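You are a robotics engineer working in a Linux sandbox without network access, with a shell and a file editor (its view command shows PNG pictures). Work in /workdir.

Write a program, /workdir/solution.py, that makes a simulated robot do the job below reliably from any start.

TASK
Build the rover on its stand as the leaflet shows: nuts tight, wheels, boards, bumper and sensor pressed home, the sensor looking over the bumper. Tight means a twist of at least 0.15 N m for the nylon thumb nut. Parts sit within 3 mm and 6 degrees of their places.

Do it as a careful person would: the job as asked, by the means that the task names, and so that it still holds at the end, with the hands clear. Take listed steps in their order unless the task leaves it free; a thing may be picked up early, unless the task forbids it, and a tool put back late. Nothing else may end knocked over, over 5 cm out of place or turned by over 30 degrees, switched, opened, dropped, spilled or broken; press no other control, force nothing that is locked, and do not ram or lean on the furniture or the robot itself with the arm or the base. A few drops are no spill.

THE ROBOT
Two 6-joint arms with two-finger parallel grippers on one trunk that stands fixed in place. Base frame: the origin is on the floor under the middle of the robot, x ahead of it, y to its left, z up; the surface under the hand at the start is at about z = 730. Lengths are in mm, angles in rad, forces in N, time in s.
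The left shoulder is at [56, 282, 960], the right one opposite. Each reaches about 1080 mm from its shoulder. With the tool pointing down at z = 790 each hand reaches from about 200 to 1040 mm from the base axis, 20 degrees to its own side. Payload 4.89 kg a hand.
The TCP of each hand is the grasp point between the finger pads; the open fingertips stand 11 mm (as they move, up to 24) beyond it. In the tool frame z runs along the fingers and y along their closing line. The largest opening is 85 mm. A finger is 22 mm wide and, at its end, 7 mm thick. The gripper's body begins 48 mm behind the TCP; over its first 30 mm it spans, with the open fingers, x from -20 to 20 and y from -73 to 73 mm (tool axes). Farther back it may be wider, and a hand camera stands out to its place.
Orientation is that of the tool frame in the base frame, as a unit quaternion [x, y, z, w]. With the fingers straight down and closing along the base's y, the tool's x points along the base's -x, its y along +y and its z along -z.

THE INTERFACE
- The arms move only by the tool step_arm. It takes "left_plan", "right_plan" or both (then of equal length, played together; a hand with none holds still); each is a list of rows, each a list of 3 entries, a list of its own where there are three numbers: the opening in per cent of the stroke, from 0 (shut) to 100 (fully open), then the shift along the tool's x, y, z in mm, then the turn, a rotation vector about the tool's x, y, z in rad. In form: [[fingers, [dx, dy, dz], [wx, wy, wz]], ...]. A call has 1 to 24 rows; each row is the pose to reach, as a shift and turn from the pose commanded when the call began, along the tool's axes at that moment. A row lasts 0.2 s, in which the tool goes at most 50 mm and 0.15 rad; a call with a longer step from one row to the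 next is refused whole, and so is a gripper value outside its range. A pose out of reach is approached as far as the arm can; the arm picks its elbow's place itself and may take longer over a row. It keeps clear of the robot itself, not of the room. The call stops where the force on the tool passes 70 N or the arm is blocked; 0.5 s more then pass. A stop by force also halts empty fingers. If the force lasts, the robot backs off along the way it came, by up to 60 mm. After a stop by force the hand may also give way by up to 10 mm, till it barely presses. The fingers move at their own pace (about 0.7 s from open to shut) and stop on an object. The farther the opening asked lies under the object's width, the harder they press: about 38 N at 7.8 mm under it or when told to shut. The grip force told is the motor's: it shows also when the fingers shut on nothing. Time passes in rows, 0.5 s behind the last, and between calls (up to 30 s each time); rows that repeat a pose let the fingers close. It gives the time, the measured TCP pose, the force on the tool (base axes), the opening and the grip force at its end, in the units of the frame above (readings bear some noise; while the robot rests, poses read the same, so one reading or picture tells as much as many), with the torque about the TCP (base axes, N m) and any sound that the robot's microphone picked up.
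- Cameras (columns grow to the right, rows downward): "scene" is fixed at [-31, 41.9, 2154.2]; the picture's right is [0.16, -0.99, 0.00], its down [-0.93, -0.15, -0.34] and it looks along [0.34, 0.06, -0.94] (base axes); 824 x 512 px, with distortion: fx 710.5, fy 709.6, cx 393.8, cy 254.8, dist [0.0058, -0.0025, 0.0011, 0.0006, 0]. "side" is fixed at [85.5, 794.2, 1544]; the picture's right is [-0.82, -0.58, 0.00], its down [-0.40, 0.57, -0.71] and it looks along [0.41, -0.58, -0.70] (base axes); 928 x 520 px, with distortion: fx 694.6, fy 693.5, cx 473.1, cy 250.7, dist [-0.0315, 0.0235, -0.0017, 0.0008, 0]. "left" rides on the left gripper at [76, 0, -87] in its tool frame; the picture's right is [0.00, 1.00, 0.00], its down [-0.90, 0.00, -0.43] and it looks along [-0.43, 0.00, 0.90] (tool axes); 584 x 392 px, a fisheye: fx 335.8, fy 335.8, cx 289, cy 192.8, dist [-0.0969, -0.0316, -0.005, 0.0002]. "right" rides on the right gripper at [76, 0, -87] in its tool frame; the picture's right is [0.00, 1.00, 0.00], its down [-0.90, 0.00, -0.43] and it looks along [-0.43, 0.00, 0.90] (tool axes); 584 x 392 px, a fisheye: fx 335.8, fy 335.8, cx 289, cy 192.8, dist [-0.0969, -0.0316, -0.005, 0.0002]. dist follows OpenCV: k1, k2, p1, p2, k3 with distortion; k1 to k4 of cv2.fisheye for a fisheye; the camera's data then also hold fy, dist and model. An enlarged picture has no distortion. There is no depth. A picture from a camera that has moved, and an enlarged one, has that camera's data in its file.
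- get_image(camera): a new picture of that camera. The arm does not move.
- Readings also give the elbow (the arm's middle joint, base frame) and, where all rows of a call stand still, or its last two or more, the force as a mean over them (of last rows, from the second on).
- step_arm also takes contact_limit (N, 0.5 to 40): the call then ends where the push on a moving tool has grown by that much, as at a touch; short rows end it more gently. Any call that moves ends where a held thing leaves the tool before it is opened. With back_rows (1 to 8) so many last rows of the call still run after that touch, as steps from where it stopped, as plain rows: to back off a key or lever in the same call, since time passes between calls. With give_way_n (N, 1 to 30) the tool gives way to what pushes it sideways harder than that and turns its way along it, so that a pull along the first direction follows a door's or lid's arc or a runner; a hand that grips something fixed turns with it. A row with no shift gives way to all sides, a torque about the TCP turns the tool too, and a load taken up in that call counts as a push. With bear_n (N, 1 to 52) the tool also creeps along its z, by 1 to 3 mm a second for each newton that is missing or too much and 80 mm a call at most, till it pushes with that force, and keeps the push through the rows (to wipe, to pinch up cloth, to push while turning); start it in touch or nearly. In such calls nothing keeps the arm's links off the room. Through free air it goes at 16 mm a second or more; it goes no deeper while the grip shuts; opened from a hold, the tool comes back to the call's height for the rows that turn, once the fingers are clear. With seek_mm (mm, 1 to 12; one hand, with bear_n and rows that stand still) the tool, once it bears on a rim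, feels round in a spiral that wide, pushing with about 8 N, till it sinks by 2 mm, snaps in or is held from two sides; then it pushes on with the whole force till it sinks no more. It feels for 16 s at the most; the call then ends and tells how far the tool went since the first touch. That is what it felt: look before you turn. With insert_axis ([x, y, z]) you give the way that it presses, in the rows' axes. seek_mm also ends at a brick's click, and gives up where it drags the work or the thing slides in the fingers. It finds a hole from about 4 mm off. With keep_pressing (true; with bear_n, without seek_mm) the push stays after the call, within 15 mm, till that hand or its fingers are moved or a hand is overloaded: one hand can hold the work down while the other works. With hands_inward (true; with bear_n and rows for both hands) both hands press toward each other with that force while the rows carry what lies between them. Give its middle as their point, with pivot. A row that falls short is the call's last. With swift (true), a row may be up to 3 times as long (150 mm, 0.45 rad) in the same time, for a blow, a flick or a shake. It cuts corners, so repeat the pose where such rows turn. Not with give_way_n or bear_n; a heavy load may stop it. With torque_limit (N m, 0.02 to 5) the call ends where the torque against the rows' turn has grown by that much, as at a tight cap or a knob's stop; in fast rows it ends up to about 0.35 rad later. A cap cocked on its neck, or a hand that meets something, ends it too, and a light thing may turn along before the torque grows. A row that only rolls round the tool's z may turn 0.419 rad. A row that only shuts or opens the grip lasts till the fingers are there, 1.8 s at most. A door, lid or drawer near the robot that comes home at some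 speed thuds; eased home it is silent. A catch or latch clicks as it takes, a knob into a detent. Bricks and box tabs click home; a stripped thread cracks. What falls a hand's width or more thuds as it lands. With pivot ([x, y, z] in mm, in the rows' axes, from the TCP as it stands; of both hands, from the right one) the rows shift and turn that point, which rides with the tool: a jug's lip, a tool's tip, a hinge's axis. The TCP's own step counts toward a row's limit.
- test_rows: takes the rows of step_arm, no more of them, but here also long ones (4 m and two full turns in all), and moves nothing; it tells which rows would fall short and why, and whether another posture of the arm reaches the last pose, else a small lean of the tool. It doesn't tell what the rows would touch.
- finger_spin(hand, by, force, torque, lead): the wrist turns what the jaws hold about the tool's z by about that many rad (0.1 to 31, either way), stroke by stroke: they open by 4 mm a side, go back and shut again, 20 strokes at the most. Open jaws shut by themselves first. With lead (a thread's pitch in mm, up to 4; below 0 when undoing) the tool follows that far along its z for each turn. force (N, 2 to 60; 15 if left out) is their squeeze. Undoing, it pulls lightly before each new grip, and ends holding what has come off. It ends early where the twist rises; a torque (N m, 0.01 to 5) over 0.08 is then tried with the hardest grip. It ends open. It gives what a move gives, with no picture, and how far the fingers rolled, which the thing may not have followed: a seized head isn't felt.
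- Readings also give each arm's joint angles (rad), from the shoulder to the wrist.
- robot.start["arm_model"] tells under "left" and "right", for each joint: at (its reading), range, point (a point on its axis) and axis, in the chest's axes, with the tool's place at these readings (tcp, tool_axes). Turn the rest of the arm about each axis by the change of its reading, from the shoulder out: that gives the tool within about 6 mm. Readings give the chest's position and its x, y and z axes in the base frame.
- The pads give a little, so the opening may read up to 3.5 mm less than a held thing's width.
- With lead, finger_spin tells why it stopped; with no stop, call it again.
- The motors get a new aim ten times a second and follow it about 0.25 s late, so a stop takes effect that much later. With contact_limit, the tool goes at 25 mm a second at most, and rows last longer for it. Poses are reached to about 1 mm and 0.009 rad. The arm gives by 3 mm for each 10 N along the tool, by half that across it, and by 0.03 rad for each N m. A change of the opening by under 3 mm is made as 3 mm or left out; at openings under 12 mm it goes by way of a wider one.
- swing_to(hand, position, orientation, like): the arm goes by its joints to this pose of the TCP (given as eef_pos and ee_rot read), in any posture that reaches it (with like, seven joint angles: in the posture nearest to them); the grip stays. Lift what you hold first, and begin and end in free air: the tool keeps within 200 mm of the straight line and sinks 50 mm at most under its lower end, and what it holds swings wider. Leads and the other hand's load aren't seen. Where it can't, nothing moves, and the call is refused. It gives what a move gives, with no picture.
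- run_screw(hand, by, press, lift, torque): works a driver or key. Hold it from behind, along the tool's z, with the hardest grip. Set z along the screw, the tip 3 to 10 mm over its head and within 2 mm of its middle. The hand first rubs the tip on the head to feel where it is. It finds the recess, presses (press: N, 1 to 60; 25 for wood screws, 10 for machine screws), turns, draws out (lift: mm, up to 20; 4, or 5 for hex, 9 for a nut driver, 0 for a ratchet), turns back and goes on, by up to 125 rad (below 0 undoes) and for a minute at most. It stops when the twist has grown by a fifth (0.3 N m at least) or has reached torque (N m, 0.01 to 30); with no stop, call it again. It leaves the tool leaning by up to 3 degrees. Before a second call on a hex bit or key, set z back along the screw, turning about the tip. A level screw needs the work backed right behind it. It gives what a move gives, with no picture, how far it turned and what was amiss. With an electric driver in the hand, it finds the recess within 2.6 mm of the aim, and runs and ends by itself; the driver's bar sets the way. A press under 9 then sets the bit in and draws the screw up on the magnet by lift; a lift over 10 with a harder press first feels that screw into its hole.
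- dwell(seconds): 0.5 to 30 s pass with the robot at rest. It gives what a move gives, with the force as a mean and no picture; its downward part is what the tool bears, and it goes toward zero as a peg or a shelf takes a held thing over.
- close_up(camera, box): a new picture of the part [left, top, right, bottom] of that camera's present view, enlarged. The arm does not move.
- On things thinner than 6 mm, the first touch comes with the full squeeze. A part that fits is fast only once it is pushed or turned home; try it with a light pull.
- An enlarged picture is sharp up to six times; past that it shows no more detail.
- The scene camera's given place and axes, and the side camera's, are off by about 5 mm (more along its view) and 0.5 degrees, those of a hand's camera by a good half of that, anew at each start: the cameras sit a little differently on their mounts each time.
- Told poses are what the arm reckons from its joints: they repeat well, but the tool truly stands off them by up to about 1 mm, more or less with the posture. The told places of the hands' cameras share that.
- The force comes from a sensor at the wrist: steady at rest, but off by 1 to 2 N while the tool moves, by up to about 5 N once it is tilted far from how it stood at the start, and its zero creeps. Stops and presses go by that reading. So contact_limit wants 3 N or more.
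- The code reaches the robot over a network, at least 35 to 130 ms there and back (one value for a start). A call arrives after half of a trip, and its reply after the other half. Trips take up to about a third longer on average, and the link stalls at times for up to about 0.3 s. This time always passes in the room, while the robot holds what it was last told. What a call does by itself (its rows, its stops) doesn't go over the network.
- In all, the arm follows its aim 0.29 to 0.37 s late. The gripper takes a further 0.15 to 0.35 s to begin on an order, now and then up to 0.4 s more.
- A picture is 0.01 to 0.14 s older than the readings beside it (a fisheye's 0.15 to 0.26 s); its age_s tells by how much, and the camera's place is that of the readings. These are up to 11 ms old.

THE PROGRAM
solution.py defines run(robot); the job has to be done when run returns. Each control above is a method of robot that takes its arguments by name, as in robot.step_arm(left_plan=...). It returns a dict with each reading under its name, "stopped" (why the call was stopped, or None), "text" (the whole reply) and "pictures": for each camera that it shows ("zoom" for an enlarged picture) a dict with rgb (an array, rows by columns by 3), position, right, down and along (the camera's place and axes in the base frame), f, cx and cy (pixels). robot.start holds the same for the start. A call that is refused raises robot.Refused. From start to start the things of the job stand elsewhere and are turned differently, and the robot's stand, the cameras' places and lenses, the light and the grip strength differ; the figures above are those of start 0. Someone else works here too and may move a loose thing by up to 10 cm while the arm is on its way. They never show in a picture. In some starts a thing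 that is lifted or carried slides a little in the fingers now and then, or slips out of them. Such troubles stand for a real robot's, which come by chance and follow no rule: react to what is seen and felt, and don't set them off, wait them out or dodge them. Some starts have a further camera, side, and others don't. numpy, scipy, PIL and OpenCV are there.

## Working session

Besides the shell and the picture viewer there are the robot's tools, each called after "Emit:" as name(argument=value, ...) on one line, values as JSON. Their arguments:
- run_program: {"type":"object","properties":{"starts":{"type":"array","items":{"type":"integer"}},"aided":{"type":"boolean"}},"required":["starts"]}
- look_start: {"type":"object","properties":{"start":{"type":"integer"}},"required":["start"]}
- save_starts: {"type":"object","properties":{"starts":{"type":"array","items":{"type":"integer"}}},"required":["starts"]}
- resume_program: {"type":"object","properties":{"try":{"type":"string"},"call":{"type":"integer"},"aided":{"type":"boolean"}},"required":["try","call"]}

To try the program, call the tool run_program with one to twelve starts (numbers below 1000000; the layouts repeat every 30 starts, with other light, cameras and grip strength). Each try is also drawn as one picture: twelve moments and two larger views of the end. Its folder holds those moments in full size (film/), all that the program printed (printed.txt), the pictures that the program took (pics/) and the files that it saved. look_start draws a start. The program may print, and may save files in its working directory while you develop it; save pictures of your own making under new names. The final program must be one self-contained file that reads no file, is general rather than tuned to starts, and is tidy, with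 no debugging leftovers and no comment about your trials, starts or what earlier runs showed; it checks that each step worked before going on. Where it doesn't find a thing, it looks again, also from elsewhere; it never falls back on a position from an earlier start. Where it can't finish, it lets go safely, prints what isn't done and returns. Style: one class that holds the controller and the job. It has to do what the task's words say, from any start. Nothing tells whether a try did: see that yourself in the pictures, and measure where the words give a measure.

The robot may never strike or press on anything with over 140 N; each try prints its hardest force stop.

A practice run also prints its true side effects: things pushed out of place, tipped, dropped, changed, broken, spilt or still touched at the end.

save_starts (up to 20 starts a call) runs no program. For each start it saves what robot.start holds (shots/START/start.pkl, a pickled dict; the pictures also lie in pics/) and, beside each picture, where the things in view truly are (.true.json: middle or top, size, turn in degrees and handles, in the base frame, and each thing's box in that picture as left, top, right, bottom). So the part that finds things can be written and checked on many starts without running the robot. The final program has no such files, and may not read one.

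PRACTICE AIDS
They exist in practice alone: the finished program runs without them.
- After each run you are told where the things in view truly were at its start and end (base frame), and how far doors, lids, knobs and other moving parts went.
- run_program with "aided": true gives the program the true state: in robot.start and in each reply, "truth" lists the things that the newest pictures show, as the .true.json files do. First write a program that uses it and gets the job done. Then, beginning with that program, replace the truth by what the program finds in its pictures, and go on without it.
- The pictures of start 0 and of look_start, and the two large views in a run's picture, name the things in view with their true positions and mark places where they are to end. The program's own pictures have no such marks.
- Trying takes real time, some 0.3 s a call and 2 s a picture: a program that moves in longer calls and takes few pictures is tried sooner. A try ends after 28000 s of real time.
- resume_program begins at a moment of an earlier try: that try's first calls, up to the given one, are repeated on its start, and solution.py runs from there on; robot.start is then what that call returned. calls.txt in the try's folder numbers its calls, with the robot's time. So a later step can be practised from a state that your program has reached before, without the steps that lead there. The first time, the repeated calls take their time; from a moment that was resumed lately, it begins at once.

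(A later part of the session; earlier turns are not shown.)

```bash
cd /workdir; cat src/e_arm.py src/f_grasp.py
```

```text
# ---------------------------------------------------------------- arm, gripper and hand camera

SIDES = {"left": 1, "right": -1}
DOWN = np.diag([-1.0, 1.0, -1.0])
SHOULDER = np.array([60.0, 420.0, 960.0])
UPPER_ARM, FOREARM, WRIST_ASIDE, WRIST_LINK, HAND_LENGTH = 425.0, 392.2, 134.0, 100.0, 242.0
JOINT_LIMITS = np.array([(-2.9, 2.9), (-1.6, 1.9), (0.3, 2.62), (-1.1, 4.45), (0.35, 2.8), (-2.98, 2.98)])
STROKE, LEAST_GAP = 85.2, 2.0


def posture(side, poses):
    """For tool poses: how far the joints stay from their limits (rad), the wrist's roll and its joints' places."""
    mirror = np.array([1, SIDES[side], 1])
    x, z = poses[:, :3, 0] * mirror, poses[:, :3, 2] * mirror
    wrist = poses[:, :3, 3] * mirror - HAND_LENGTH * z - SHOULDER
    out = np.hypot(wrist[:, 0], wrist[:, 1])
    heading = np.arctan2(wrist[:, 1], wrist[:, 0]) + np.arcsin(WRIST_ASIDE / np.maximum(out, 200))
    ahead = np.c_[np.cos(heading), np.sin(heading), 0 * out]
    aside = np.cross(EZ, ahead)
    pitch = np.arctan2(-z[:, 2], -np.sum(z * ahead, 1))
    link = np.sin(pitch)[:, None] * ahead - np.cos(pitch)[:, None] * EZ
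    knuckle = wrist - WRIST_LINK * link
    far, high = np.sum(knuckle * ahead, 1), knuckle[:, 2]
    bend = np.clip((far ** 2 + high ** 2 - UPPER_ARM ** 2 - FOREARM ** 2) / (2 * UPPER_ARM * FOREARM), -1, 1)
    elbow = np.arccos(bend)
    lean = np.arctan2(far, high) - np.arctan2(FOREARM * np.sin(elbow), UPPER_ARM + FOREARM * bend)
    roll = np.arctan2(np.sum(np.cross(link, x) * z, 1), -np.sum(link * x, 1))
    angles = np.c_[-heading, lean, elbow, lean + elbow + pitch - np.pi / 2, np.arccos(-np.sum(z * aside, 1)), roll]
    margin = np.c_[angles - JOINT_LIMITS[:, 0], JOINT_LIMITS[:, 1] - angles, (out - 270) / 200,
                   (wrist[:, 0] - 150) / 200].min(1)
    places = np.stack([wrist, knuckle, knuckle + WRIST_ASIDE * aside], 1) + SHOULDER
    return Record(margin=margin, roll=roll * SIDES[side], places=places * mirror)


def route(side, start, end, shares):
    """Poses along a straight move, the wrist rolling the way that stays inside its range."""
    swing = Rotation.from_matrix(aligning(start[:3, 2], end[:3, 2])).as_rotvec()
    swung = Rotation.from_rotvec(swing).as_matrix() @ start[:3, :3]
    roll = math.atan2(end[:3, 0] @ swung[:, 1], end[:3, 0] @ swung[:, 0])
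    first, last = posture(side, np.array([start, end])).roll
    roll += 2 * np.pi * round((first - last - roll) / (2 * np.pi))
    shares = np.asarray(shares, float)[:, None]
    poses = np.tile(np.eye(4), (len(shares), 1, 1))
    poses[:, :3, :3] = (Rotation.from_rotvec(shares * swing).as_matrix() @ start[:3, :3]
                        @ Rotation.from_rotvec(shares * roll * EZ).as_matrix())
    poses[:, :3, 3] = start[:3, 3] + shares * (end[:3, 3] - start[:3, 3])
    return poses, np.hypot(np.linalg.norm(swing), roll)


def fingertip(opening):
    """How far the fingertips stand beyond the TCP."""
    return math.sqrt(57.5 ** 2 - (37 - (STROKE - opening) / 2) ** 2) - 33


def finger_prisms(opening, gap=0.0, more=0.0):
    """The two fingers' ends in the tool frame: the room they sweep in opening by `gap` a side, grown by `more`."""
    tip, inner, outer = fingertip(opening) + more, opening / 2 - more, opening / 2 + gap + more
    prisms = []
    for s in (1, -1):
        back = np.array([(inner + 2, tip - 7), (outer + 11, tip - 7), (outer + 13.5, tip - 12),
                         (outer + 13.5, tip - 40), (inner + 2, tip - 40)])
        prisms += [block("black", span(11 + more), (s * inner, s * (outer + 6.7)), (tip - 39, tip), 5, 1),
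                   prism("black", back * (s, 1), span(7 + more), 0)]
    return prisms


def palm_prisms(opening):
    """The rest of the hand in the tool frame: links, body and camera."""
    tip, half = fingertip(opening), opening / 2
    prisms = [block("black", span(33), span(42), (-102, -58), 20), disc("black", (0, 0), 40, (-200, -100)),
              block("black", (-56, -35), span(18), (-122, -83)), block("black", (64, 100), span(20), (-118, -82)),
              block("black", (35, 70), span(10), (-135, -105))]
    for s in (1, -1):
        knuckle = [(half, tip - 38), (half + 14, tip - 38), (half + 32, tip - 48), (half + 32, tip - 57), (half, tip - 52)]
        inner = [(half - 1, tip - 40), (half + 13, tip - 40), (22, -94), (4, -90)]
        outer = [(half + 18, tip - 50), (half + 32, tip - 50), (0.28 * half + 58, -105), (0.28 * half + 40, -105)]
        prisms += [prism("black", np.array(outline) * (s, 1), span(wide), 0)
                   for outline, wide in ((knuckle, 14), (inner, 20), (outer, 14))]
    return prisms


@functools.cache
def gripper(opening):
    """The hand as a solid that hides things from its camera."""
    return solid(finger_prisms(opening, more=0.8) + palm_prisms(opening), 100)


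@functools.cache
def gripper_points(opening):
    """Points on the fingers, closely spaced, and on the rest of the hand."""
    fingers, palm = surface(finger_prisms(opening, LEAST_GAP), 3), surface(palm_prisms(opening + 2 * LEAST_GAP), 11)
    return fingers.astype(np.float32), palm.astype(np.float32)


def lens_pixel(lens, direction):
    """Where a direction in a fisheye camera's own axes shows in its picture."""
    off = math.atan2(math.hypot(*direction[:2]), direction[2])
    radius = off * np.polyval(np.r_[lens["dist"][::-1], 1], off ** 2)
    return np.array([lens["cx"], lens["cy"]]) + lens["f"] * radius * direction[:2] / (math.hypot(*direction[:2]) + 1e-9)


def camera_pose(picture):
    axes = np.column_stack([picture["right"], picture["down"], picture["along"]])
    return frame(picture["position"], Rotation.from_matrix(axes).as_matrix())
# ---------------------------------------------------------------- grasps and room for the hand

MAP_CORNER, MAP_SIZE = np.array([200, -800]), np.array([950, 1600])
STEEPEST, SPARE_HOLD = 62.0, 2.5
MEETING_POINT, STAND_OFF = np.array([600.0, 0.0, 1020.0]), 120.0


def insecurity(held, aside, tip, mass):
    """How poor a hold is, from the points of the face that the pads cover (mm, across and along the fingers)."""
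    middle = held.mean(0)
    spread = np.sqrt(held.var(0).sum())
    bite = tip - held[:, 1].min()
    return (0.5 * np.log(250 / min(len(held), 250)) + 0.5 * np.log(8 / min(spread, 8)) + np.log(7 / min(bite, 7))
            + np.linalg.norm((middle - mass) * [1, 0.3]) / 20 + abs(middle[0] - aside) / 15)


def grasps_at(part, axis, *limits):
    """The ways to hold a part by one of its holds: tool poses in its frame, width, how insecure, from which side."""
    low, high = np.array(limits).T
    middle, width, y = (low + high) / 2, high[axis] - low[axis], np.eye(3)[axis]
    grid = [[0] if i == axis else np.linspace(-half, half, int(2 * half) + 1) for i, half in enumerate(high - middle)]
    grid, skin = np.array(list(itertools.product(*grid))), surface(part.body.prisms, 2) - middle
    for degrees in range(0, 360, 15):
        z = turn(y, degrees) @ np.roll(y, 1)
        axes = np.column_stack([np.cross(y, z), y, z])
        face, mass, body = grid @ axes[:, ::2], (part.body.middle - middle) @ axes[:, ::2], skin @ axes
        for aside in (0, -5, 5, -10, 10, -16, 16, -22, 22)[:1 if part is WHEEL else 3 if part is NUT else None]:
            off = np.abs(body[:, 0] - aside)
            under = face[np.abs(face[:, 0] - aside) < 10]
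            if len(under) < 20:
                continue
            deepest = min(body[(off < 12.5) & (np.abs(body[:, 1]) > width / 2 + 1), 2].min(initial=np.inf) - 1,
                          body[off < 22, 2].min() + 36, under[:, 1].max() + 8)
            for tip in np.arange(under[:, 1].min() + 2.5, deepest, 1.5):
                held = under[under[:, 1] < tip - 0.4]
                if len(held) > 15:
                    tool = frame(middle + axes @ [aside, 0, tip - fingertip(width)], axes)
                    cost = insecurity(held, aside, tip, mass) + width / 150
                    yield tool, width, cost, degrees
                    yield tool @ frame(axes=turn(EZ, 180)), width, cost, degrees + 1


def grasps(part):
    """All fair ways to hold a kind of part; those of one `way` come from the same side."""
    if part.grasps is None:
        found, fair = [list(grasps_at(part, *hold)) for hold in [*part.holds, *part.spares]], []
        best = min(cost for options in found[:len(part.holds)] for _, _, cost, _ in options)
        for i, options in enumerate(found):
            least, leeway, extra = best, 3.5 if part is BUMPER else 1.5, 0
            if i >= len(part.holds):
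                least, leeway, extra = min((cost for _, _, cost, _ in options), default=0), 1.0, SPARE_HOLD
            fair += [(tool, width, cost - least + extra, 360 * i + way)
                     for tool, width, cost, way in options if cost < least + leeway]
        tools, widths, costs, ways = map(np.array, zip(*fair))
        part.grasps = Record(tools=tools, widths=widths, costs=costs, ways=ways)
    return part.grasps


def pinches(thing):
    """All ways to get a thing between the fingertips from above, by its faces or not: tool pose, width, how poor."""
    middle = middle_of(thing)
    skin = place(thing.pose, surface(thing.part.body.prisms, 2)) - middle
    for yaw, roll, pitch in itertools.product(range(0, 360, 15), (0, -20, 20), (0, -20, 20, -40, 40, -55, 55)):
        axes = turn(EZ, yaw) @ turn(EX, roll) @ turn(EY, pitch) @ DOWN
        points = skin @ axes
        for aside, bite in itertools.product((0, -7, 7, -14, 14, -22, 22), (4, 8)):
            off = np.abs(points[:, 0] - aside)
            if np.sum(off < 8) > 30:
                tip = points[off < 8, 2].min() + bite
                taken, near = (points[(off < 12 + more) & (points[:, 2] < tip + more)] for more in (0, 4))
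                low, high = taken[:, 1].min(), taken[:, 1].max()
                across = taken[taken[:, 1] > high - 1.5].mean(0) - taken[taken[:, 1] < low + 1.5].mean(0)
                wedge = np.ptp(near[:, 1]) - (high - low)
                if 5 < high - low < 75:
                    width = 2 * round((high - low) / 2)
                    yield (frame(middle + axes @ [aside, (low + high) / 2, tip - fingertip(width)], axes), width,
                           abs(aside) / 15 + 4 / bite + wedge / 4 + angle(across, EY) / 25)


def shortlist(part, awkwardness):
    """A few of the possible grasps from each direction: the best one and two that reach less deep or less straight."""
    options = grasps(part)
    order = np.argsort(options.costs + awkwardness)[:np.isfinite(awkwardness).sum()]
    groups = [order[options.ways[order] == way] for way in np.unique(options.ways[order])]
    return np.unique([group[int(share * len(group))] for group in groups for share in (0, 0.2, 0.6)]).astype(int)


def raise_map(heights, body, pose):
    """Enter a body's top into a map of heights, one cell a millimetre."""
    corners = place(pose, body.hull)
    low = np.clip(np.floor(corners[:, :2].min(0)).astype(int) - MAP_CORNER, 0, MAP_SIZE - 1)
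    high = np.clip(np.ceil(corners[:, :2].max(0)).astype(int) - MAP_CORNER, 0, MAP_SIZE - 1) + 1
    cells = np.stack(np.meshgrid(*map(np.arange, low, high), [0], indexing="ij"), -1).reshape(-1, 3)
    eye, back = np.r_[corners[:, :2].mean(0), 5e4], inverse(pose)
    points = cells + np.r_[MAP_CORNER, corners[:, 2].mean()]
    reach = cast(body, place(back, eye), place(back, points))[0]
    top = eye[2] + (points[:, 2] - eye[2]) * reach
    patch = heights[low[0]:high[0], low[1]:high[1]]
    patch[:] = np.maximum(patch, top.reshape(patch.shape))


def widened(heights, by):
    shape = cv2.MORPH_ELLIPSE if 1 < by < 10 else cv2.MORPH_RECT
    return cv2.dilate(heights, cv2.getStructuringElement(shape, (2 * by + 1, 2 * by + 1)))


def headroom(heights, points):
    """For each set of points, the least height of any of them over the map."""
    cells = np.clip((points[..., :2] - (MAP_CORNER - 0.5).astype(np.float32)).astype(np.int32), 0, MAP_SIZE - 1)
    return (points[..., 2] - heights[cells[..., 0], cells[..., 1]]).min(-1)


def cloud_headroom(heights, tools, cloud):
    """The headroom of points of the tool frame, at each tool pose."""
    chunks = np.array_split(tools.astype(np.float32), len(tools) // 100 + 1)
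    return np.concatenate([headroom(heights, cloud @ c[:, :3, :3].transpose(0, 2, 1) + c[:, None, :3, 3])
                           for c in chunks])


def strain(side, relief, tools, widths):
    """How awkward each tool pose is (infinite if it can't be taken), and the room beside the fingers there."""
    reach = posture(side, tools)
    costs = np.where((reach.margin > 0) & (tools[:, 2, 2] < -np.cos(np.radians(STEEPEST))),
                     2.5 * np.maximum(0, 0.4 - reach.margin), np.inf)
    costs[headroom(relief[60], reach.places) < 65] = np.inf
    rooms = np.zeros(len(tools))
    for width in np.unique(widths):
        fingers, palm = gripper_points(round(width))
        left = np.flatnonzero(np.isfinite(costs) & (widths == width))
        left = left[cloud_headroom(relief[1], tools[left], fingers[fingers[:, 2] > fingertip(width) - 1]) > 1]
        for room, above in ((1, 1.0), (2, 1.5), (4, 2.0)):
            left = left[cloud_headroom(relief[max(4, 2 * room)], tools[left], palm) > 6]
            left = left[cloud_headroom(relief[room], tools[left], fingers) > above]
            rooms[left] = room
    return costs + np.array([np.inf, 1.0, 0.35, 0, 0])[rooms.astype(int)], rooms


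def clear_of(tool, width, other, other_width, margin=1.5):
    """Whether a hand can draw back from a grasp, its fingers opened, while the other hand has its own."""
    fingers, palm = gripper_points(round(width))
    points = place(inverse(other) @ tool, np.vstack([fingers[::2], palm]))
    back = tool[:3, 2] @ other[:3, :3]
    return all(plane_gaps(gripper(round(other_width)), points - by * back).min() > margin for by in (0, 10, 25, 50, 90))


def can_share(first, second):
    """Whether two hands can hold a thing at once, each by a grasp and at a width, and either can let go."""
    return angle(first[0][:3, 2], second[0][:3, 2]) > 65 and clear_of(*first, *second) and clear_of(*second, *first)


def meeting(holds):
    """The handiest pose in mid-air for a thing that each hand has by its grasp; None if there is none."""
    poses = np.array([frame(MEETING_POINT, aligning(EZ, up) @ turn(EZ, a)) for up in sphere(100) for a in range(0, 360, 20)])
    ease = np.full(len(poses), np.inf)
    for (side, grasp), back in itertools.product(holds.items(), (0, STAND_OFF)):
        tools = poses @ grasp @ frame(-back * EZ)
        reach = posture(side, tools)
        ease = np.min([ease, reach.margin, -SIDES[side] * tools[:, 1, 2] - 0.3, 0.6 - tools[:, 2, 2],
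                       (reach.places[:, :, 2].min(1) - TABLE - 160) / 200], 0)
    return poses[ease.argmax()] if ease.max() > 0.15 else None


def way_up(tool):
    """The direction nearest to the vertical in which open fingers slide past what is between them."""
    return unit(EZ - tool[2, 1] * tool[:3, 1])


def untwisted(part, pose, like):
    """The pose of a round part, turned about its own axis to come nearest to another pose."""
    return frame(pose[:3, 3], aligning(like[:3, 2], pose[:3, 2]) @ like[:3, :3]) if part.round else pose
```

```bash
cd /workdir; cat src/g_arms.py src/h_look.py
```

```text
# ---------------------------------------------------------------- the job

SEEN, TABLE_RIM = 0.45, 60
LOOK_HEIGHT, HOVER, TOUCH_DENT = 400.0, 40.0, 0.3
GIVE = 0.15  # mm that the arm yields to each newton across the tool; along it, twice that
NUT_TORQUE, NUT_PITCH, NUT_WIDTH = 0.22, 1.0, 23.4
NUT_GRIP = 5.5 + fingertip(NUT_WIDTH)  # the height of the TCP over the nut's foot
MOST_TROUBLES, MOST_SEARCHES, HANDING_OVER = 14, 3, 8.0


class Trouble(Exception):
    """Something didn't go as planned; the step may be tried again."""


class GivingUp(Exception):
    """The job can't be finished."""


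def thing_at(part, pose):
    return Record(part=part, pose=pose, match=0.0, fitted=False, stays=False, views=[])


def slot(part, host, origin, depth, lean, axes=np.eye(3), early=0.0, entered=3.0):
    """A place on the rover, in the frame of the part that takes it.

    The part goes in against that frame's z, `depth` mm deep; the hand may lean by `lean` degrees from that way.
    Where the fingers can't follow all the way, they let go `early` mm before it is home.
    Within `entered` mm of home it is past the rim.
    """
    return Record(part=part, host=host, pose=frame(origin, axes), depth=depth, lean=lean, early=early, entered=entered,
                  snaps=part in (WHEEL, CONTROLLER, RECEIVER, DRIVER, SENSOR, BUMPER), thing=None, done=False)


def leaflet_steps(chassis):
    """The places of the parts, step by step as the leaflet shows them."""
    base = Record(thing=chassis)
    motors = [slot(MOTOR, base, (43 * s, 36 * t, 11), 10, 46, np.column_stack([s * EX, -s * t * EZ, t * EY]))
              for s in (1, -1) for t in (1, -1)]
    deck = slot(DECK, base, (0, 0, 26.3), 11.7, 16)
    servo = slot(SERVO, deck, (40, 0, 0), 13, 31, turn(EZ, -90))
    return [[slot(BATTERY, base, (0, 0, 0), 6.2, 31)],
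            motors,
            [slot(WHEEL, motor, (21, 0, 23.2), 9.5, 46) for motor in motors],
            [deck],
            [slot(NUT, deck, (72 * s, 0, 0), 9.2, 1, entered=7.2) for s in (1, -1)],
            [slot(CONTROLLER, deck, (-4, 0, 0), 8.2, 16, turn(EZ, 90), entered=4.5)],
            [slot(RECEIVER, deck, (-47, 31, 0), 8.2, 16, turn(EZ, 180), entered=4.5)],
            [slot(DRIVER, deck, (-45, -30, 0), 8.2, 16, turn(EZ, 180), entered=4.5)],
            [servo],
            [slot(SENSOR, servo, (0, 0, 27.6), 7.1, 31, turn(EZ, 90))],
            [slot(BUMPER, base, (97, 0, 0), 9, 31, early=9.2, entered=8.3)]]


def goal_of(spot):
    return spot.host.thing.pose @ spot.pose


def push_of(spot):
    return -spot.host.thing.pose[:3, 2]


class RoverBuilder:
    """Drives the two arms and their cameras, and builds the rover."""

    def __init__(self, robot):
        self.robot, self.told, self.heard = robot, dict(robot.start), ""
        self.bench, self.chassis, self.things, self.steps, self.maps = None, None, [], [], {}
        self.lost, self.last_trace, self.tumbled, self.false_leads, self.failures = [], None, set(), [], []
        self.rover_in_doubt, self.upset, self.troubles, self.searches = False, False, 0, 0
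        self.hands = {}
        for side in SIDES:
            hand = Record(side=side, lens=robot.start["pictures"][side], offset=np.zeros(3), eye=np.eye(4),
                          gain=np.ones(3, np.float32), fingers=100.0, load=None, grip=None, width=0.0, way_in=None,
                          idle_force=np.zeros(3))
            hand.aim = self.tool(hand)
            hand.mount = inverse(hand.aim) @ camera_pose(hand.lens)
            self.hands[side] = hand

    # ------------------------------------------------------------ moving the arms

    def ask(self, control, **arguments):
        reply = getattr(self.robot, control)(**arguments)
        self.told.update(reply)
        self.heard += reply.get("heard") or ""
        return reply

    def tool(self, hand):
        axes = Rotation.from_quat(self.told[hand.side + "_ee_rot"]).as_matrix()
        return frame(self.told[hand.side + "_eef_pos"] + hand.offset, axes)

    def opening(self, hand):
        return self.told[hand.side + "_opening"]

    def holds(self, hand):
        """Whether the hand still has a load; one that has gone is noted as lost."""
        if hand.load and abs(self.opening(hand) - hand.width) > 0.4 * hand.width:
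            self.lose(hand.load.part, place(self.tool(hand) @ hand.grip, hand.load.part.body.middle))
            hand.load = None
        return hand.load is not None

    def lose(self, part, point):
        """Note that a part has fallen near this point, and may lie any way."""
        self.lost.append((part, point))
        self.tumbled.add(part.name)

    def play(self, hand, poses, **options):
        """One call that takes the tool through these poses; gives why it was stopped, if it was."""
        rows = [[hand.fingers, step[:3, 3].tolist(), Rotation.from_matrix(step[:3, :3]).as_rotvec().tolist()]
                for step in inverse(hand.aim) @ np.array(poses)]
        reply = self.ask("step_arm", **{hand.side + "_plan": rows}, **options)
        astray = apart(poses[-1], self.tool(hand)) > np.array([5, 3])
        hand.aim = self.tool(hand) if reply["stopped"] or "bear_n" in options or astray.any() else poses[-1]
        if reply["stopped"] and "as much as was asked" not in reply["stopped"] or astray.any() and not options: trace("STOP", str(reply["stopped"])[:110], np.array(apart(poses[-1], self.tool(hand))))  #dev
        if hand.load and "left the tool" in (reply["stopped"] or ""):
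            self.ask("dwell", seconds=1.5)
            if not self.holds(hand):
                raise Trouble(f"the {self.lost[-1][0].name} slipped out of the fingers")
        return reply["stopped"]

    def glide(self, hand, target, stride=46.0, **options):
        """A straight move that starts and ends gently; gives why it was stopped, if it was."""
        start = hand.aim
        rows = max(apart(start, target)[0] / stride, route(hand.side, start, target, [1])[1] / 0.135)
        legs = int(rows // 19) + 1
        count = int(np.ceil(rows / legs)) + 2 + (rows > 0.3)
        pace = np.minimum(3, np.minimum(np.arange(count), np.arange(count)[::-1]) + 1)
        for leg in range(legs):
            stopped = self.play(hand, route(hand.side, start, target, (leg + np.cumsum(pace) / pace.sum()) / legs)[0],
                                **options)
            if stopped:
                return stopped
        return None

    def move(self, hand, *targets, **options):
        for target in targets:
            if max(apart(hand.aim, target)) > 0.05:
                stopped = self.glide(hand, target, **options)
                if stopped:
                    raise Trouble(f"the {hand.side} arm was stopped ({stopped})")

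    def settle(self, hand):
        """Wait till the arm is at rest."""
        self.ask("dwell", seconds=0.5)
        if np.any(apart(hand.aim, self.tool(hand)) > np.array([1.2, 0.7])):
            hand.aim = self.tool(hand)

    def set_fingers(self, hand, opening):
        hand.fingers = float(np.clip(100 * opening / STROKE, 0, 100))
        self.play(hand, [hand.aim] * 2)

    def lift_needed(self, hand, path):
        """How far a path of tool poses has to be raised to pass well over everything."""
        relief = self.relief()
        cloud = np.vstack([*gripper_points(round(self.opening(hand))), *gripper_points(round(hand.fingers * STROKE / 100))])
        if hand.load:
            cloud = np.vstack([cloud, place(hand.grip, surface(hand.load.part.body.prisms, 6))])
        return max(12 - cloud_headroom(relief[8], path, cloud[::2].astype(np.float32)).min(),
                   70 - headroom(relief[60], posture(hand.side, path).places).min())

    def has_room(self, hand, tool):
        """Whether the hand, as far open as it is, can stand at this pose without touching anything."""
        cloud = np.vstack([surface(finger_prisms(self.opening(hand), more=-0.5), 3), gripper_points(round(self.opening(hand)))[1]])
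        return headroom(self.relief()[0], place(tool, cloud)) > 0 and posture(hand.side, tool[None]).margin[0] > -0.15

    def other(self, hand):
        return self.hands["left" if hand.side == "right" else "right"]

    def travel(self, hand, target, alone=True):
        """Take the hand to a pose over all that stands on the table; if `alone`, the other arm makes way first."""
        def through(*poses):
            return np.vstack([route(hand.side, a, b, np.linspace(0, 1, 25 + int(apart(a, b)[0] / 10)))[0]
                              for a, b in zip(poses, poses[1:])])

        def raised(pose, z):
            return shifted(pose, EZ * max(0, z - pose[2, 3]))

        if alone:
            self.park(self.other(hand))
        between = frame((hand.aim[:3, 3] + target[:3, 3]) / 2, DOWN)
        for stops in ([hand.aim, target], [hand.aim, between, target]):
            if self.lift_needed(hand, through(*stops)) > 0:
                height = self.lift_needed(hand, through(*[shifted(p, -EZ * p[2, 3]) for p in stops]))
                stops = [hand.aim] + [raised(p, height) for p in stops] + [target]
            if posture(hand.side, through(*stops)).margin.min() > -0.05:
                break
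        self.move(hand, *stops[1:])

    def park(self, hand):
        """Draw an arm back to its own side."""
        rest = frame((430, 480 * SIDES[hand.side], TABLE + LOOK_HEIGHT), DOWN)
        if apart(hand.aim, rest)[0] > 20:
            height = max(hand.aim[2, 3], TABLE + 200)
            if self.bench is not None:
                path = route(hand.side, hand.aim, rest, np.linspace(0, 1, 80))[0]
                path[:, 2, 3] = 0
                height = max(hand.aim[2, 3], self.lift_needed(hand, path))
            self.move(hand, shifted(hand.aim, EZ * (height - hand.aim[2, 3])),
                      shifted(rest, EZ * max(0, height - rest[2, 3])), rest)

    # ------------------------------------------------------------ looking

    def look(self, hand, point, half):
        """An enlarged picture from the hand's camera, `half` mm to each side of a point."""
        tool = self.tool(hand)
        local = place(inverse(tool @ hand.eye @ hand.mount), point)
        left, right = (lens_pixel(hand.lens, (local + EX * side * half) / local[2]) for side in (-1, 1))
        rows, columns = hand.lens["rgb"].shape[:2]
        row = int(np.clip((left[1] + right[1]) / 2, 8, rows - 8))
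        box = [int(np.clip(left[0], 0, columns - 40)), row - 8, int(np.clip(right[0], 40, columns)), row + 8]
        picture = self.ask("close_up", camera=hand.side, box=box)["pictures"]["zoom"]
        view = Record(rgb=picture["rgb"], f=picture["f"], centre=np.array([picture["cx"], picture["cy"]]), tool=tool,
                      pose=tool @ hand.eye @ inverse(tool) @ shifted(camera_pose(picture), hand.offset),
                      smooth=cv2.GaussianBlur(picture["rgb"], (0, 0), 0.8).astype(np.float32),
                      own=[(gripper(round(self.opening(h))), self.tool(h)) for h in self.hands.values()],
                      gain=hand.gain)
        view.shades = shade_of(view)
        return view

    def go_to_see(self, hand, point, toward, distance, yaws=range(0, 360, 30)):
        """Bring the camera to look at a point from this direction, or from as near to it as there is room."""
        clear_of_fingers = turn(EY, -12) @ EZ
        home = unit((SHOULDER * [1, SIDES[hand.side], 1] - point) * [1, 1, 0])
        for farther, upright, homeward in ((0, 0, 0), (50, 0, 0), (0, 1, 0), (80, 1, 0), (200, 4, 0),
                                           (50, 2, 1), (50, 2, 2), (100, 2, -1)):
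            way = unit(unit(toward) + upright * EZ + homeward * home)
            axes = [aligning(axes @ clear_of_fingers, -way) @ axes for axes in (turn(EZ, a) @ DOWN for a in yaws)]
            tools = np.array([frame(point + (distance + farther) * way - a @ hand.mount[:3, 3], a) for a in axes])
            costs = strain(hand.side, self.relief(), tools, np.full(len(tools), STROKE))[0]
            costs += [apart(tool, hand.aim)[1] / 200 + apart(tool, frame(axes=DOWN))[1] / 200 for tool in tools]
            for i in np.argsort(costs)[:min(4, np.isfinite(costs).sum())]:
                if self.lift_needed(hand, tools[i:i + 1]) < -10:
                    hand.fingers = hand.fingers if hand.load else 100.0
                    self.travel(hand, tools[i])
                    return self.settle(hand)
        raise Trouble(f"the {hand.side} camera can't be brought over {np.round(point)}")

    def find_mat(self, hand, y):
        """A first guess at the chassis's pose, from the green mat seen from high up; None if it doesn't show whole."""
        self.move(hand, frame((600, y, TABLE + LOOK_HEIGHT + 20), DOWN))
        self.settle(hand)
        view = self.look(hand, place(self.tool(hand) @ hand.mount, (0, -120, 400)), 430)
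        mask = cv2.morphologyEx(mat_pixels(view).astype(np.uint8), cv2.MORPH_OPEN, np.ones((5, 5)))
        _, labels, stats, _ = cv2.connectedComponentsWithStats(mask)
        areas = stats[1:, cv2.CC_STAT_AREA]
        pixels = np.argwhere(np.isin(labels, 1 + np.flatnonzero(areas > 0.2 * areas.max(initial=0))))[:, ::-1]
        if len(pixels) < 1000:
            return None
        points = on_level(view, pixels, TABLE + MAT_THICKNESS)[:, :2]
        middle, size, degrees = cv2.minAreaRect(points.astype(np.float32))
        trace("mat", np.round(middle), np.round(size), degrees)  #dev
        if np.any(np.abs(np.sort(size) - (MAT_HIGH - MAT_LOW)) > 45):
            return None
        yaw = (degrees + 90 * (size[0] > size[1]) + 90) % 180 + 90
        return frame((*middle, TABLE + MAT_THICKNESS + STAND_HEIGHT), turn(EZ, yaw)) @ frame((*-(MAT_LOW + MAT_HIGH) / 2, 0))

    def adjust_camera(self, hand, views, pose, reaches, spread=FREE, height=None):
        """Correct the camera's mounting, and the views, so that all show the chassis at one pose; gives that pose."""
        sightings = [fit(CHASSIS.body, pose, [view], reaches, spread=spread) for view in views]
        shares = np.array([edge_share(CHASSIS.body, seen, [view]) for seen, view in zip(sightings, views)])
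        if shares.max() < 0.4:
            raise Trouble("the chassis doesn't show where the mat has it")
        eye, pose = hand_eye([view.tool for view in views], sightings, (shares / shares.max()) ** 4, height)
        trace("cal", shares, show(np.eye(4), eye), pose[:3, 3], np.array([apart(pose, v.tool @ eye @ inverse(v.tool) @ s)[0] for v, s in zip(views, sightings)]))  #dev
        hand.eye = eye @ hand.eye
        for view in views:
            view.pose = view.tool @ eye @ inverse(view.tool) @ view.pose
        return pose

    def calibrate(self, hand):
        """Learn how the hand's camera sits, from views of the chassis and a touch on it; gives the chassis's pose."""
        side, body, views = SIDES[hand.side], CHASSIS.body, []
        for (x, y), distance, yaw in (((-0.2, 0.1), 340, 0), ((-0.1, -0.45), 270, 60), ((-0.3, 0.3), 260, 130),
                                      ((-0.55, 0), 270, 0), ((0, 0.6), 270, -60), ((0.25, 0.1), 280, -130)):
            self.go_to_see(hand, self.bench[:3, 3], (x, side * y, 1), distance, side * (yaw + np.array([0, -20, 20])))
            views.append(self.look(hand, self.bench[:3, 3], 145))
        mat = np.vstack([view.smooth[mat_pixels(view)][::9] for view in views])
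        hand.gain = (PAINTS["mat"][:3] / np.median(mat, 0)).astype(np.float32)
        starts = [fit(body, self.bench @ frame((x, y, 0)), views[:1], (5, 3, 2, 1), spread=LEVEL)
                  for x in (-9, 0, 9) for y in (-9, 0, 9)]
        pose = max(starts, key=lambda start: edge_share(body, start, views[:1]))
        for reaches in ((5, 4, 3, 2, 1.5, 1), (4, 3, 2, 1.5, 1), (2, 1.5, 1, 0.7)):
            pose = self.adjust_camera(hand, views, pose, reaches, LEVEL)
        pose = self.adjust_camera(hand, views, pose, (1.5, 1, 0.7, 0.5))

        tips = frame(pose[:3, 3] + EZ * fingertip(0), pose[:3, :3] @ turn(EZ, 180) @ DOWN)
        hand.fingers = 0.0
        self.travel(hand, shifted(tips, 50 * EZ))
        self.move(hand, shifted(tips, 5 * EZ))
        if not self.glide(hand, shifted(tips, -6 * EZ), 1.5, contact_limit=4):
            raise Trouble("the fingers didn't meet the chassis")
        self.settle(hand)
        height = self.tool(hand)[2, 3] - fingertip(0) + TOUCH_DENT
        self.move(hand, shifted(tips, 50 * EZ))
        return self.adjust_camera(hand, views, pose, (0.7, 0.5), height=height)

    def sweep(self, hand, shift=(0, 0), toward=(-0.2, 0, 1)):
        """Pictures that cover the half of the mat on this hand's side, and the table around it."""
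        views = []
        for y in (75, 230, 380):
            middle = place(self.bench, ((MAT_LOW + MAT_HIGH)[0] / 2 + shift[0], -SIDES[hand.side] * (y + shift[1]), -STAND_HEIGHT))
            self.go_to_see(hand, middle, toward, 440, [0])
            views += [self.look(hand, middle + x * EX, 170) for x in (-100, 100)]
        return views

    def locate(self):
        """Find the mat, and by it the chassis."""
        left, right = self.hands["left"], self.hands["right"]
        for hand in (left, right):
            self.move(hand, shifted(hand.aim, EZ * (TABLE + LOOK_HEIGHT - hand.aim[2, 3])))
        self.park(right)
        for y in (20, -60, 100):
            self.bench = self.find_mat(left, y + 9 * self.troubles)
            if self.bench is not None:
                self.chassis = thing_at(CHASSIS, self.bench)
                self.chassis.fitted, self.things = True, [self.chassis]
                return
        raise Trouble("the mat wasn't found")

    def survey(self):
        """Calibrate both cameras on the chassis, and find the loose parts."""
        left, right = self.hands["left"], self.hands["right"]
        self.bench = self.chassis.pose = self.calibrate(left)
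        views = self.sweep(left)
        disagreement = self.bench[:3, 3] - self.calibrate(right)[:3, 3]
        right.offset, right.aim = right.offset + disagreement, shifted(right.aim, disagreement)
        self.scan(views + self.sweep(right))
        self.steps = leaflet_steps(self.chassis)

    def take_stock(self):
        """Look again, from elsewhere, if any part is missing, so that no hand runs into one unseen."""
        for hand in reversed(self.hands.values()):
            if any(self.missing(part) for part in LOOSE):
                self.scan(self.sweep(hand, (30, 30), (-0.45, 0.2 * SIDES[hand.side], 1)))
        trace("stock", [(p.name, self.missing(p)) for p in LOOSE if self.missing(p)], [(t.part.name[:3], round(float(t.match), 2)) for t in self.things if t.match < 0.6])  #dev

    def landmark(self):
        """The largest part of the rover that shows from above."""
        return [thing for thing in self.things if thing.fitted and thing.part in (CHASSIS, DECK)][-1]

    def sight_rover(self, views, host=None, more=()):
        """Find the rover anew from close by, and on it the part that is to take the next one."""
        def best_from(starts, spread=ON_STAND):
            poses = [fit(body, start, views, (4, 2.5, 1.5, 1, 0.7, 0.5), others, spread) for start in starts]
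            return max(((edge_share(body, pose, views, others), pose) for pose in poses), key=lambda pair: pair[0])

        mark = self.landmark()
        body, others = mark.part.body, self.bodies(but=mark) + list(more)
        share, pose = best_from([mark.pose])
        if share < 0.75 or np.any(apart(mark.pose, pose) > np.array([1.5, 1])):
            steps = [np.eye(4)] + [step for s in (1, -1) for step in
                                   (frame(5 * s * EX), frame(5 * s * EY), frame(axes=turn(EZ, 3 * s)))]
            share, pose = best_from([pose @ step for step in steps])
            tilted = best_from([pose], ROUGHLY)
            if tilted[0] > share + 0.07:
                share, pose = tilted
        trace("rover", share, show(mark.pose, pose))  #dev
        self.rover_in_doubt = share < 0.8 * SEEN
        if self.rover_in_doubt:
            raise Trouble("the rover isn't where it was")
        self.shift_rover(pose)
        if host is not None and host is not mark:
            others = self.bodies(but=host) + list(more)
            pose = fit(host.part.body, host.pose, views, (1, 0.7, 0.5, 0.4), others, ON_ROVER)
            trace("host", edge_share(host.part.body, pose, views, others), show(host.pose, pose))  #dev
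            host.pose = pose

    def sight_stand(self, views):
        """The pose of the stand by itself, and how well the pictures bear it out."""
        level = frame((*self.chassis.pose[:2, 3], self.bench[2, 3]), levelled(CHASSIS, self.chassis.pose)[0][:3, :3])
        others = [(BARE_CHASSIS, self.chassis.pose)] + self.bodies(but=self.chassis)
        poses = [fit(STAND, level @ frame((x, y, 0)), views, (4, 2.5, 1.5, 1, 0.7, 0.5), others, RESTING)
                 for x, y in ((0, 0), (6, 0), (-6, 0), (0, 6), (0, -6))]
        return max(((pose, edge_share(STAND, pose, views, others)) for pose in poses), key=lambda pair: pair[1])

    def shift_rover(self, pose):
        """Note that the landmark stands at this pose, and all that is fitted with it."""
        change = pose @ inverse(self.landmark().pose)
        for thing in self.things:
            if thing.fitted:
                thing.pose = change @ thing.pose

    def find_rover(self, hand):
        """Seek the rover from high up, in case it has been pushed."""
        mark = self.landmark()
        part, middle = mark.part, middle_of(mark)
        self.go_to_see(hand, middle, (-0.2, 0, 1), 400)
        view = self.look(hand, middle, 240)
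        attitudes = np.array([turn(EZ, yaw) @ mark.pose[:3, :3] for yaw in range(-32, 33, 4)])
        poses = [mark.pose] + [pose for x, y in itertools.product(range(-90, 91, 45), repeat=2) for pose in
                               search(part, view, np.r_[middle[:2] + (x, y), lowest(part, mark.pose)], attitudes, 1)]
        poses = [fit(part.body, pose, [view], (5, 4, 3, 2, 1.5, 1), spread=RESTING) for pose in poses]
        self.shift_rover(max(poses, key=lambda pose: edge_share(part.body, pose, [view], within=1)))
        self.go_to_see(hand, middle_of(mark), (-0.2, 0, 1), 280)
        self.sight_rover([self.look(hand, middle_of(mark), 135)])
```

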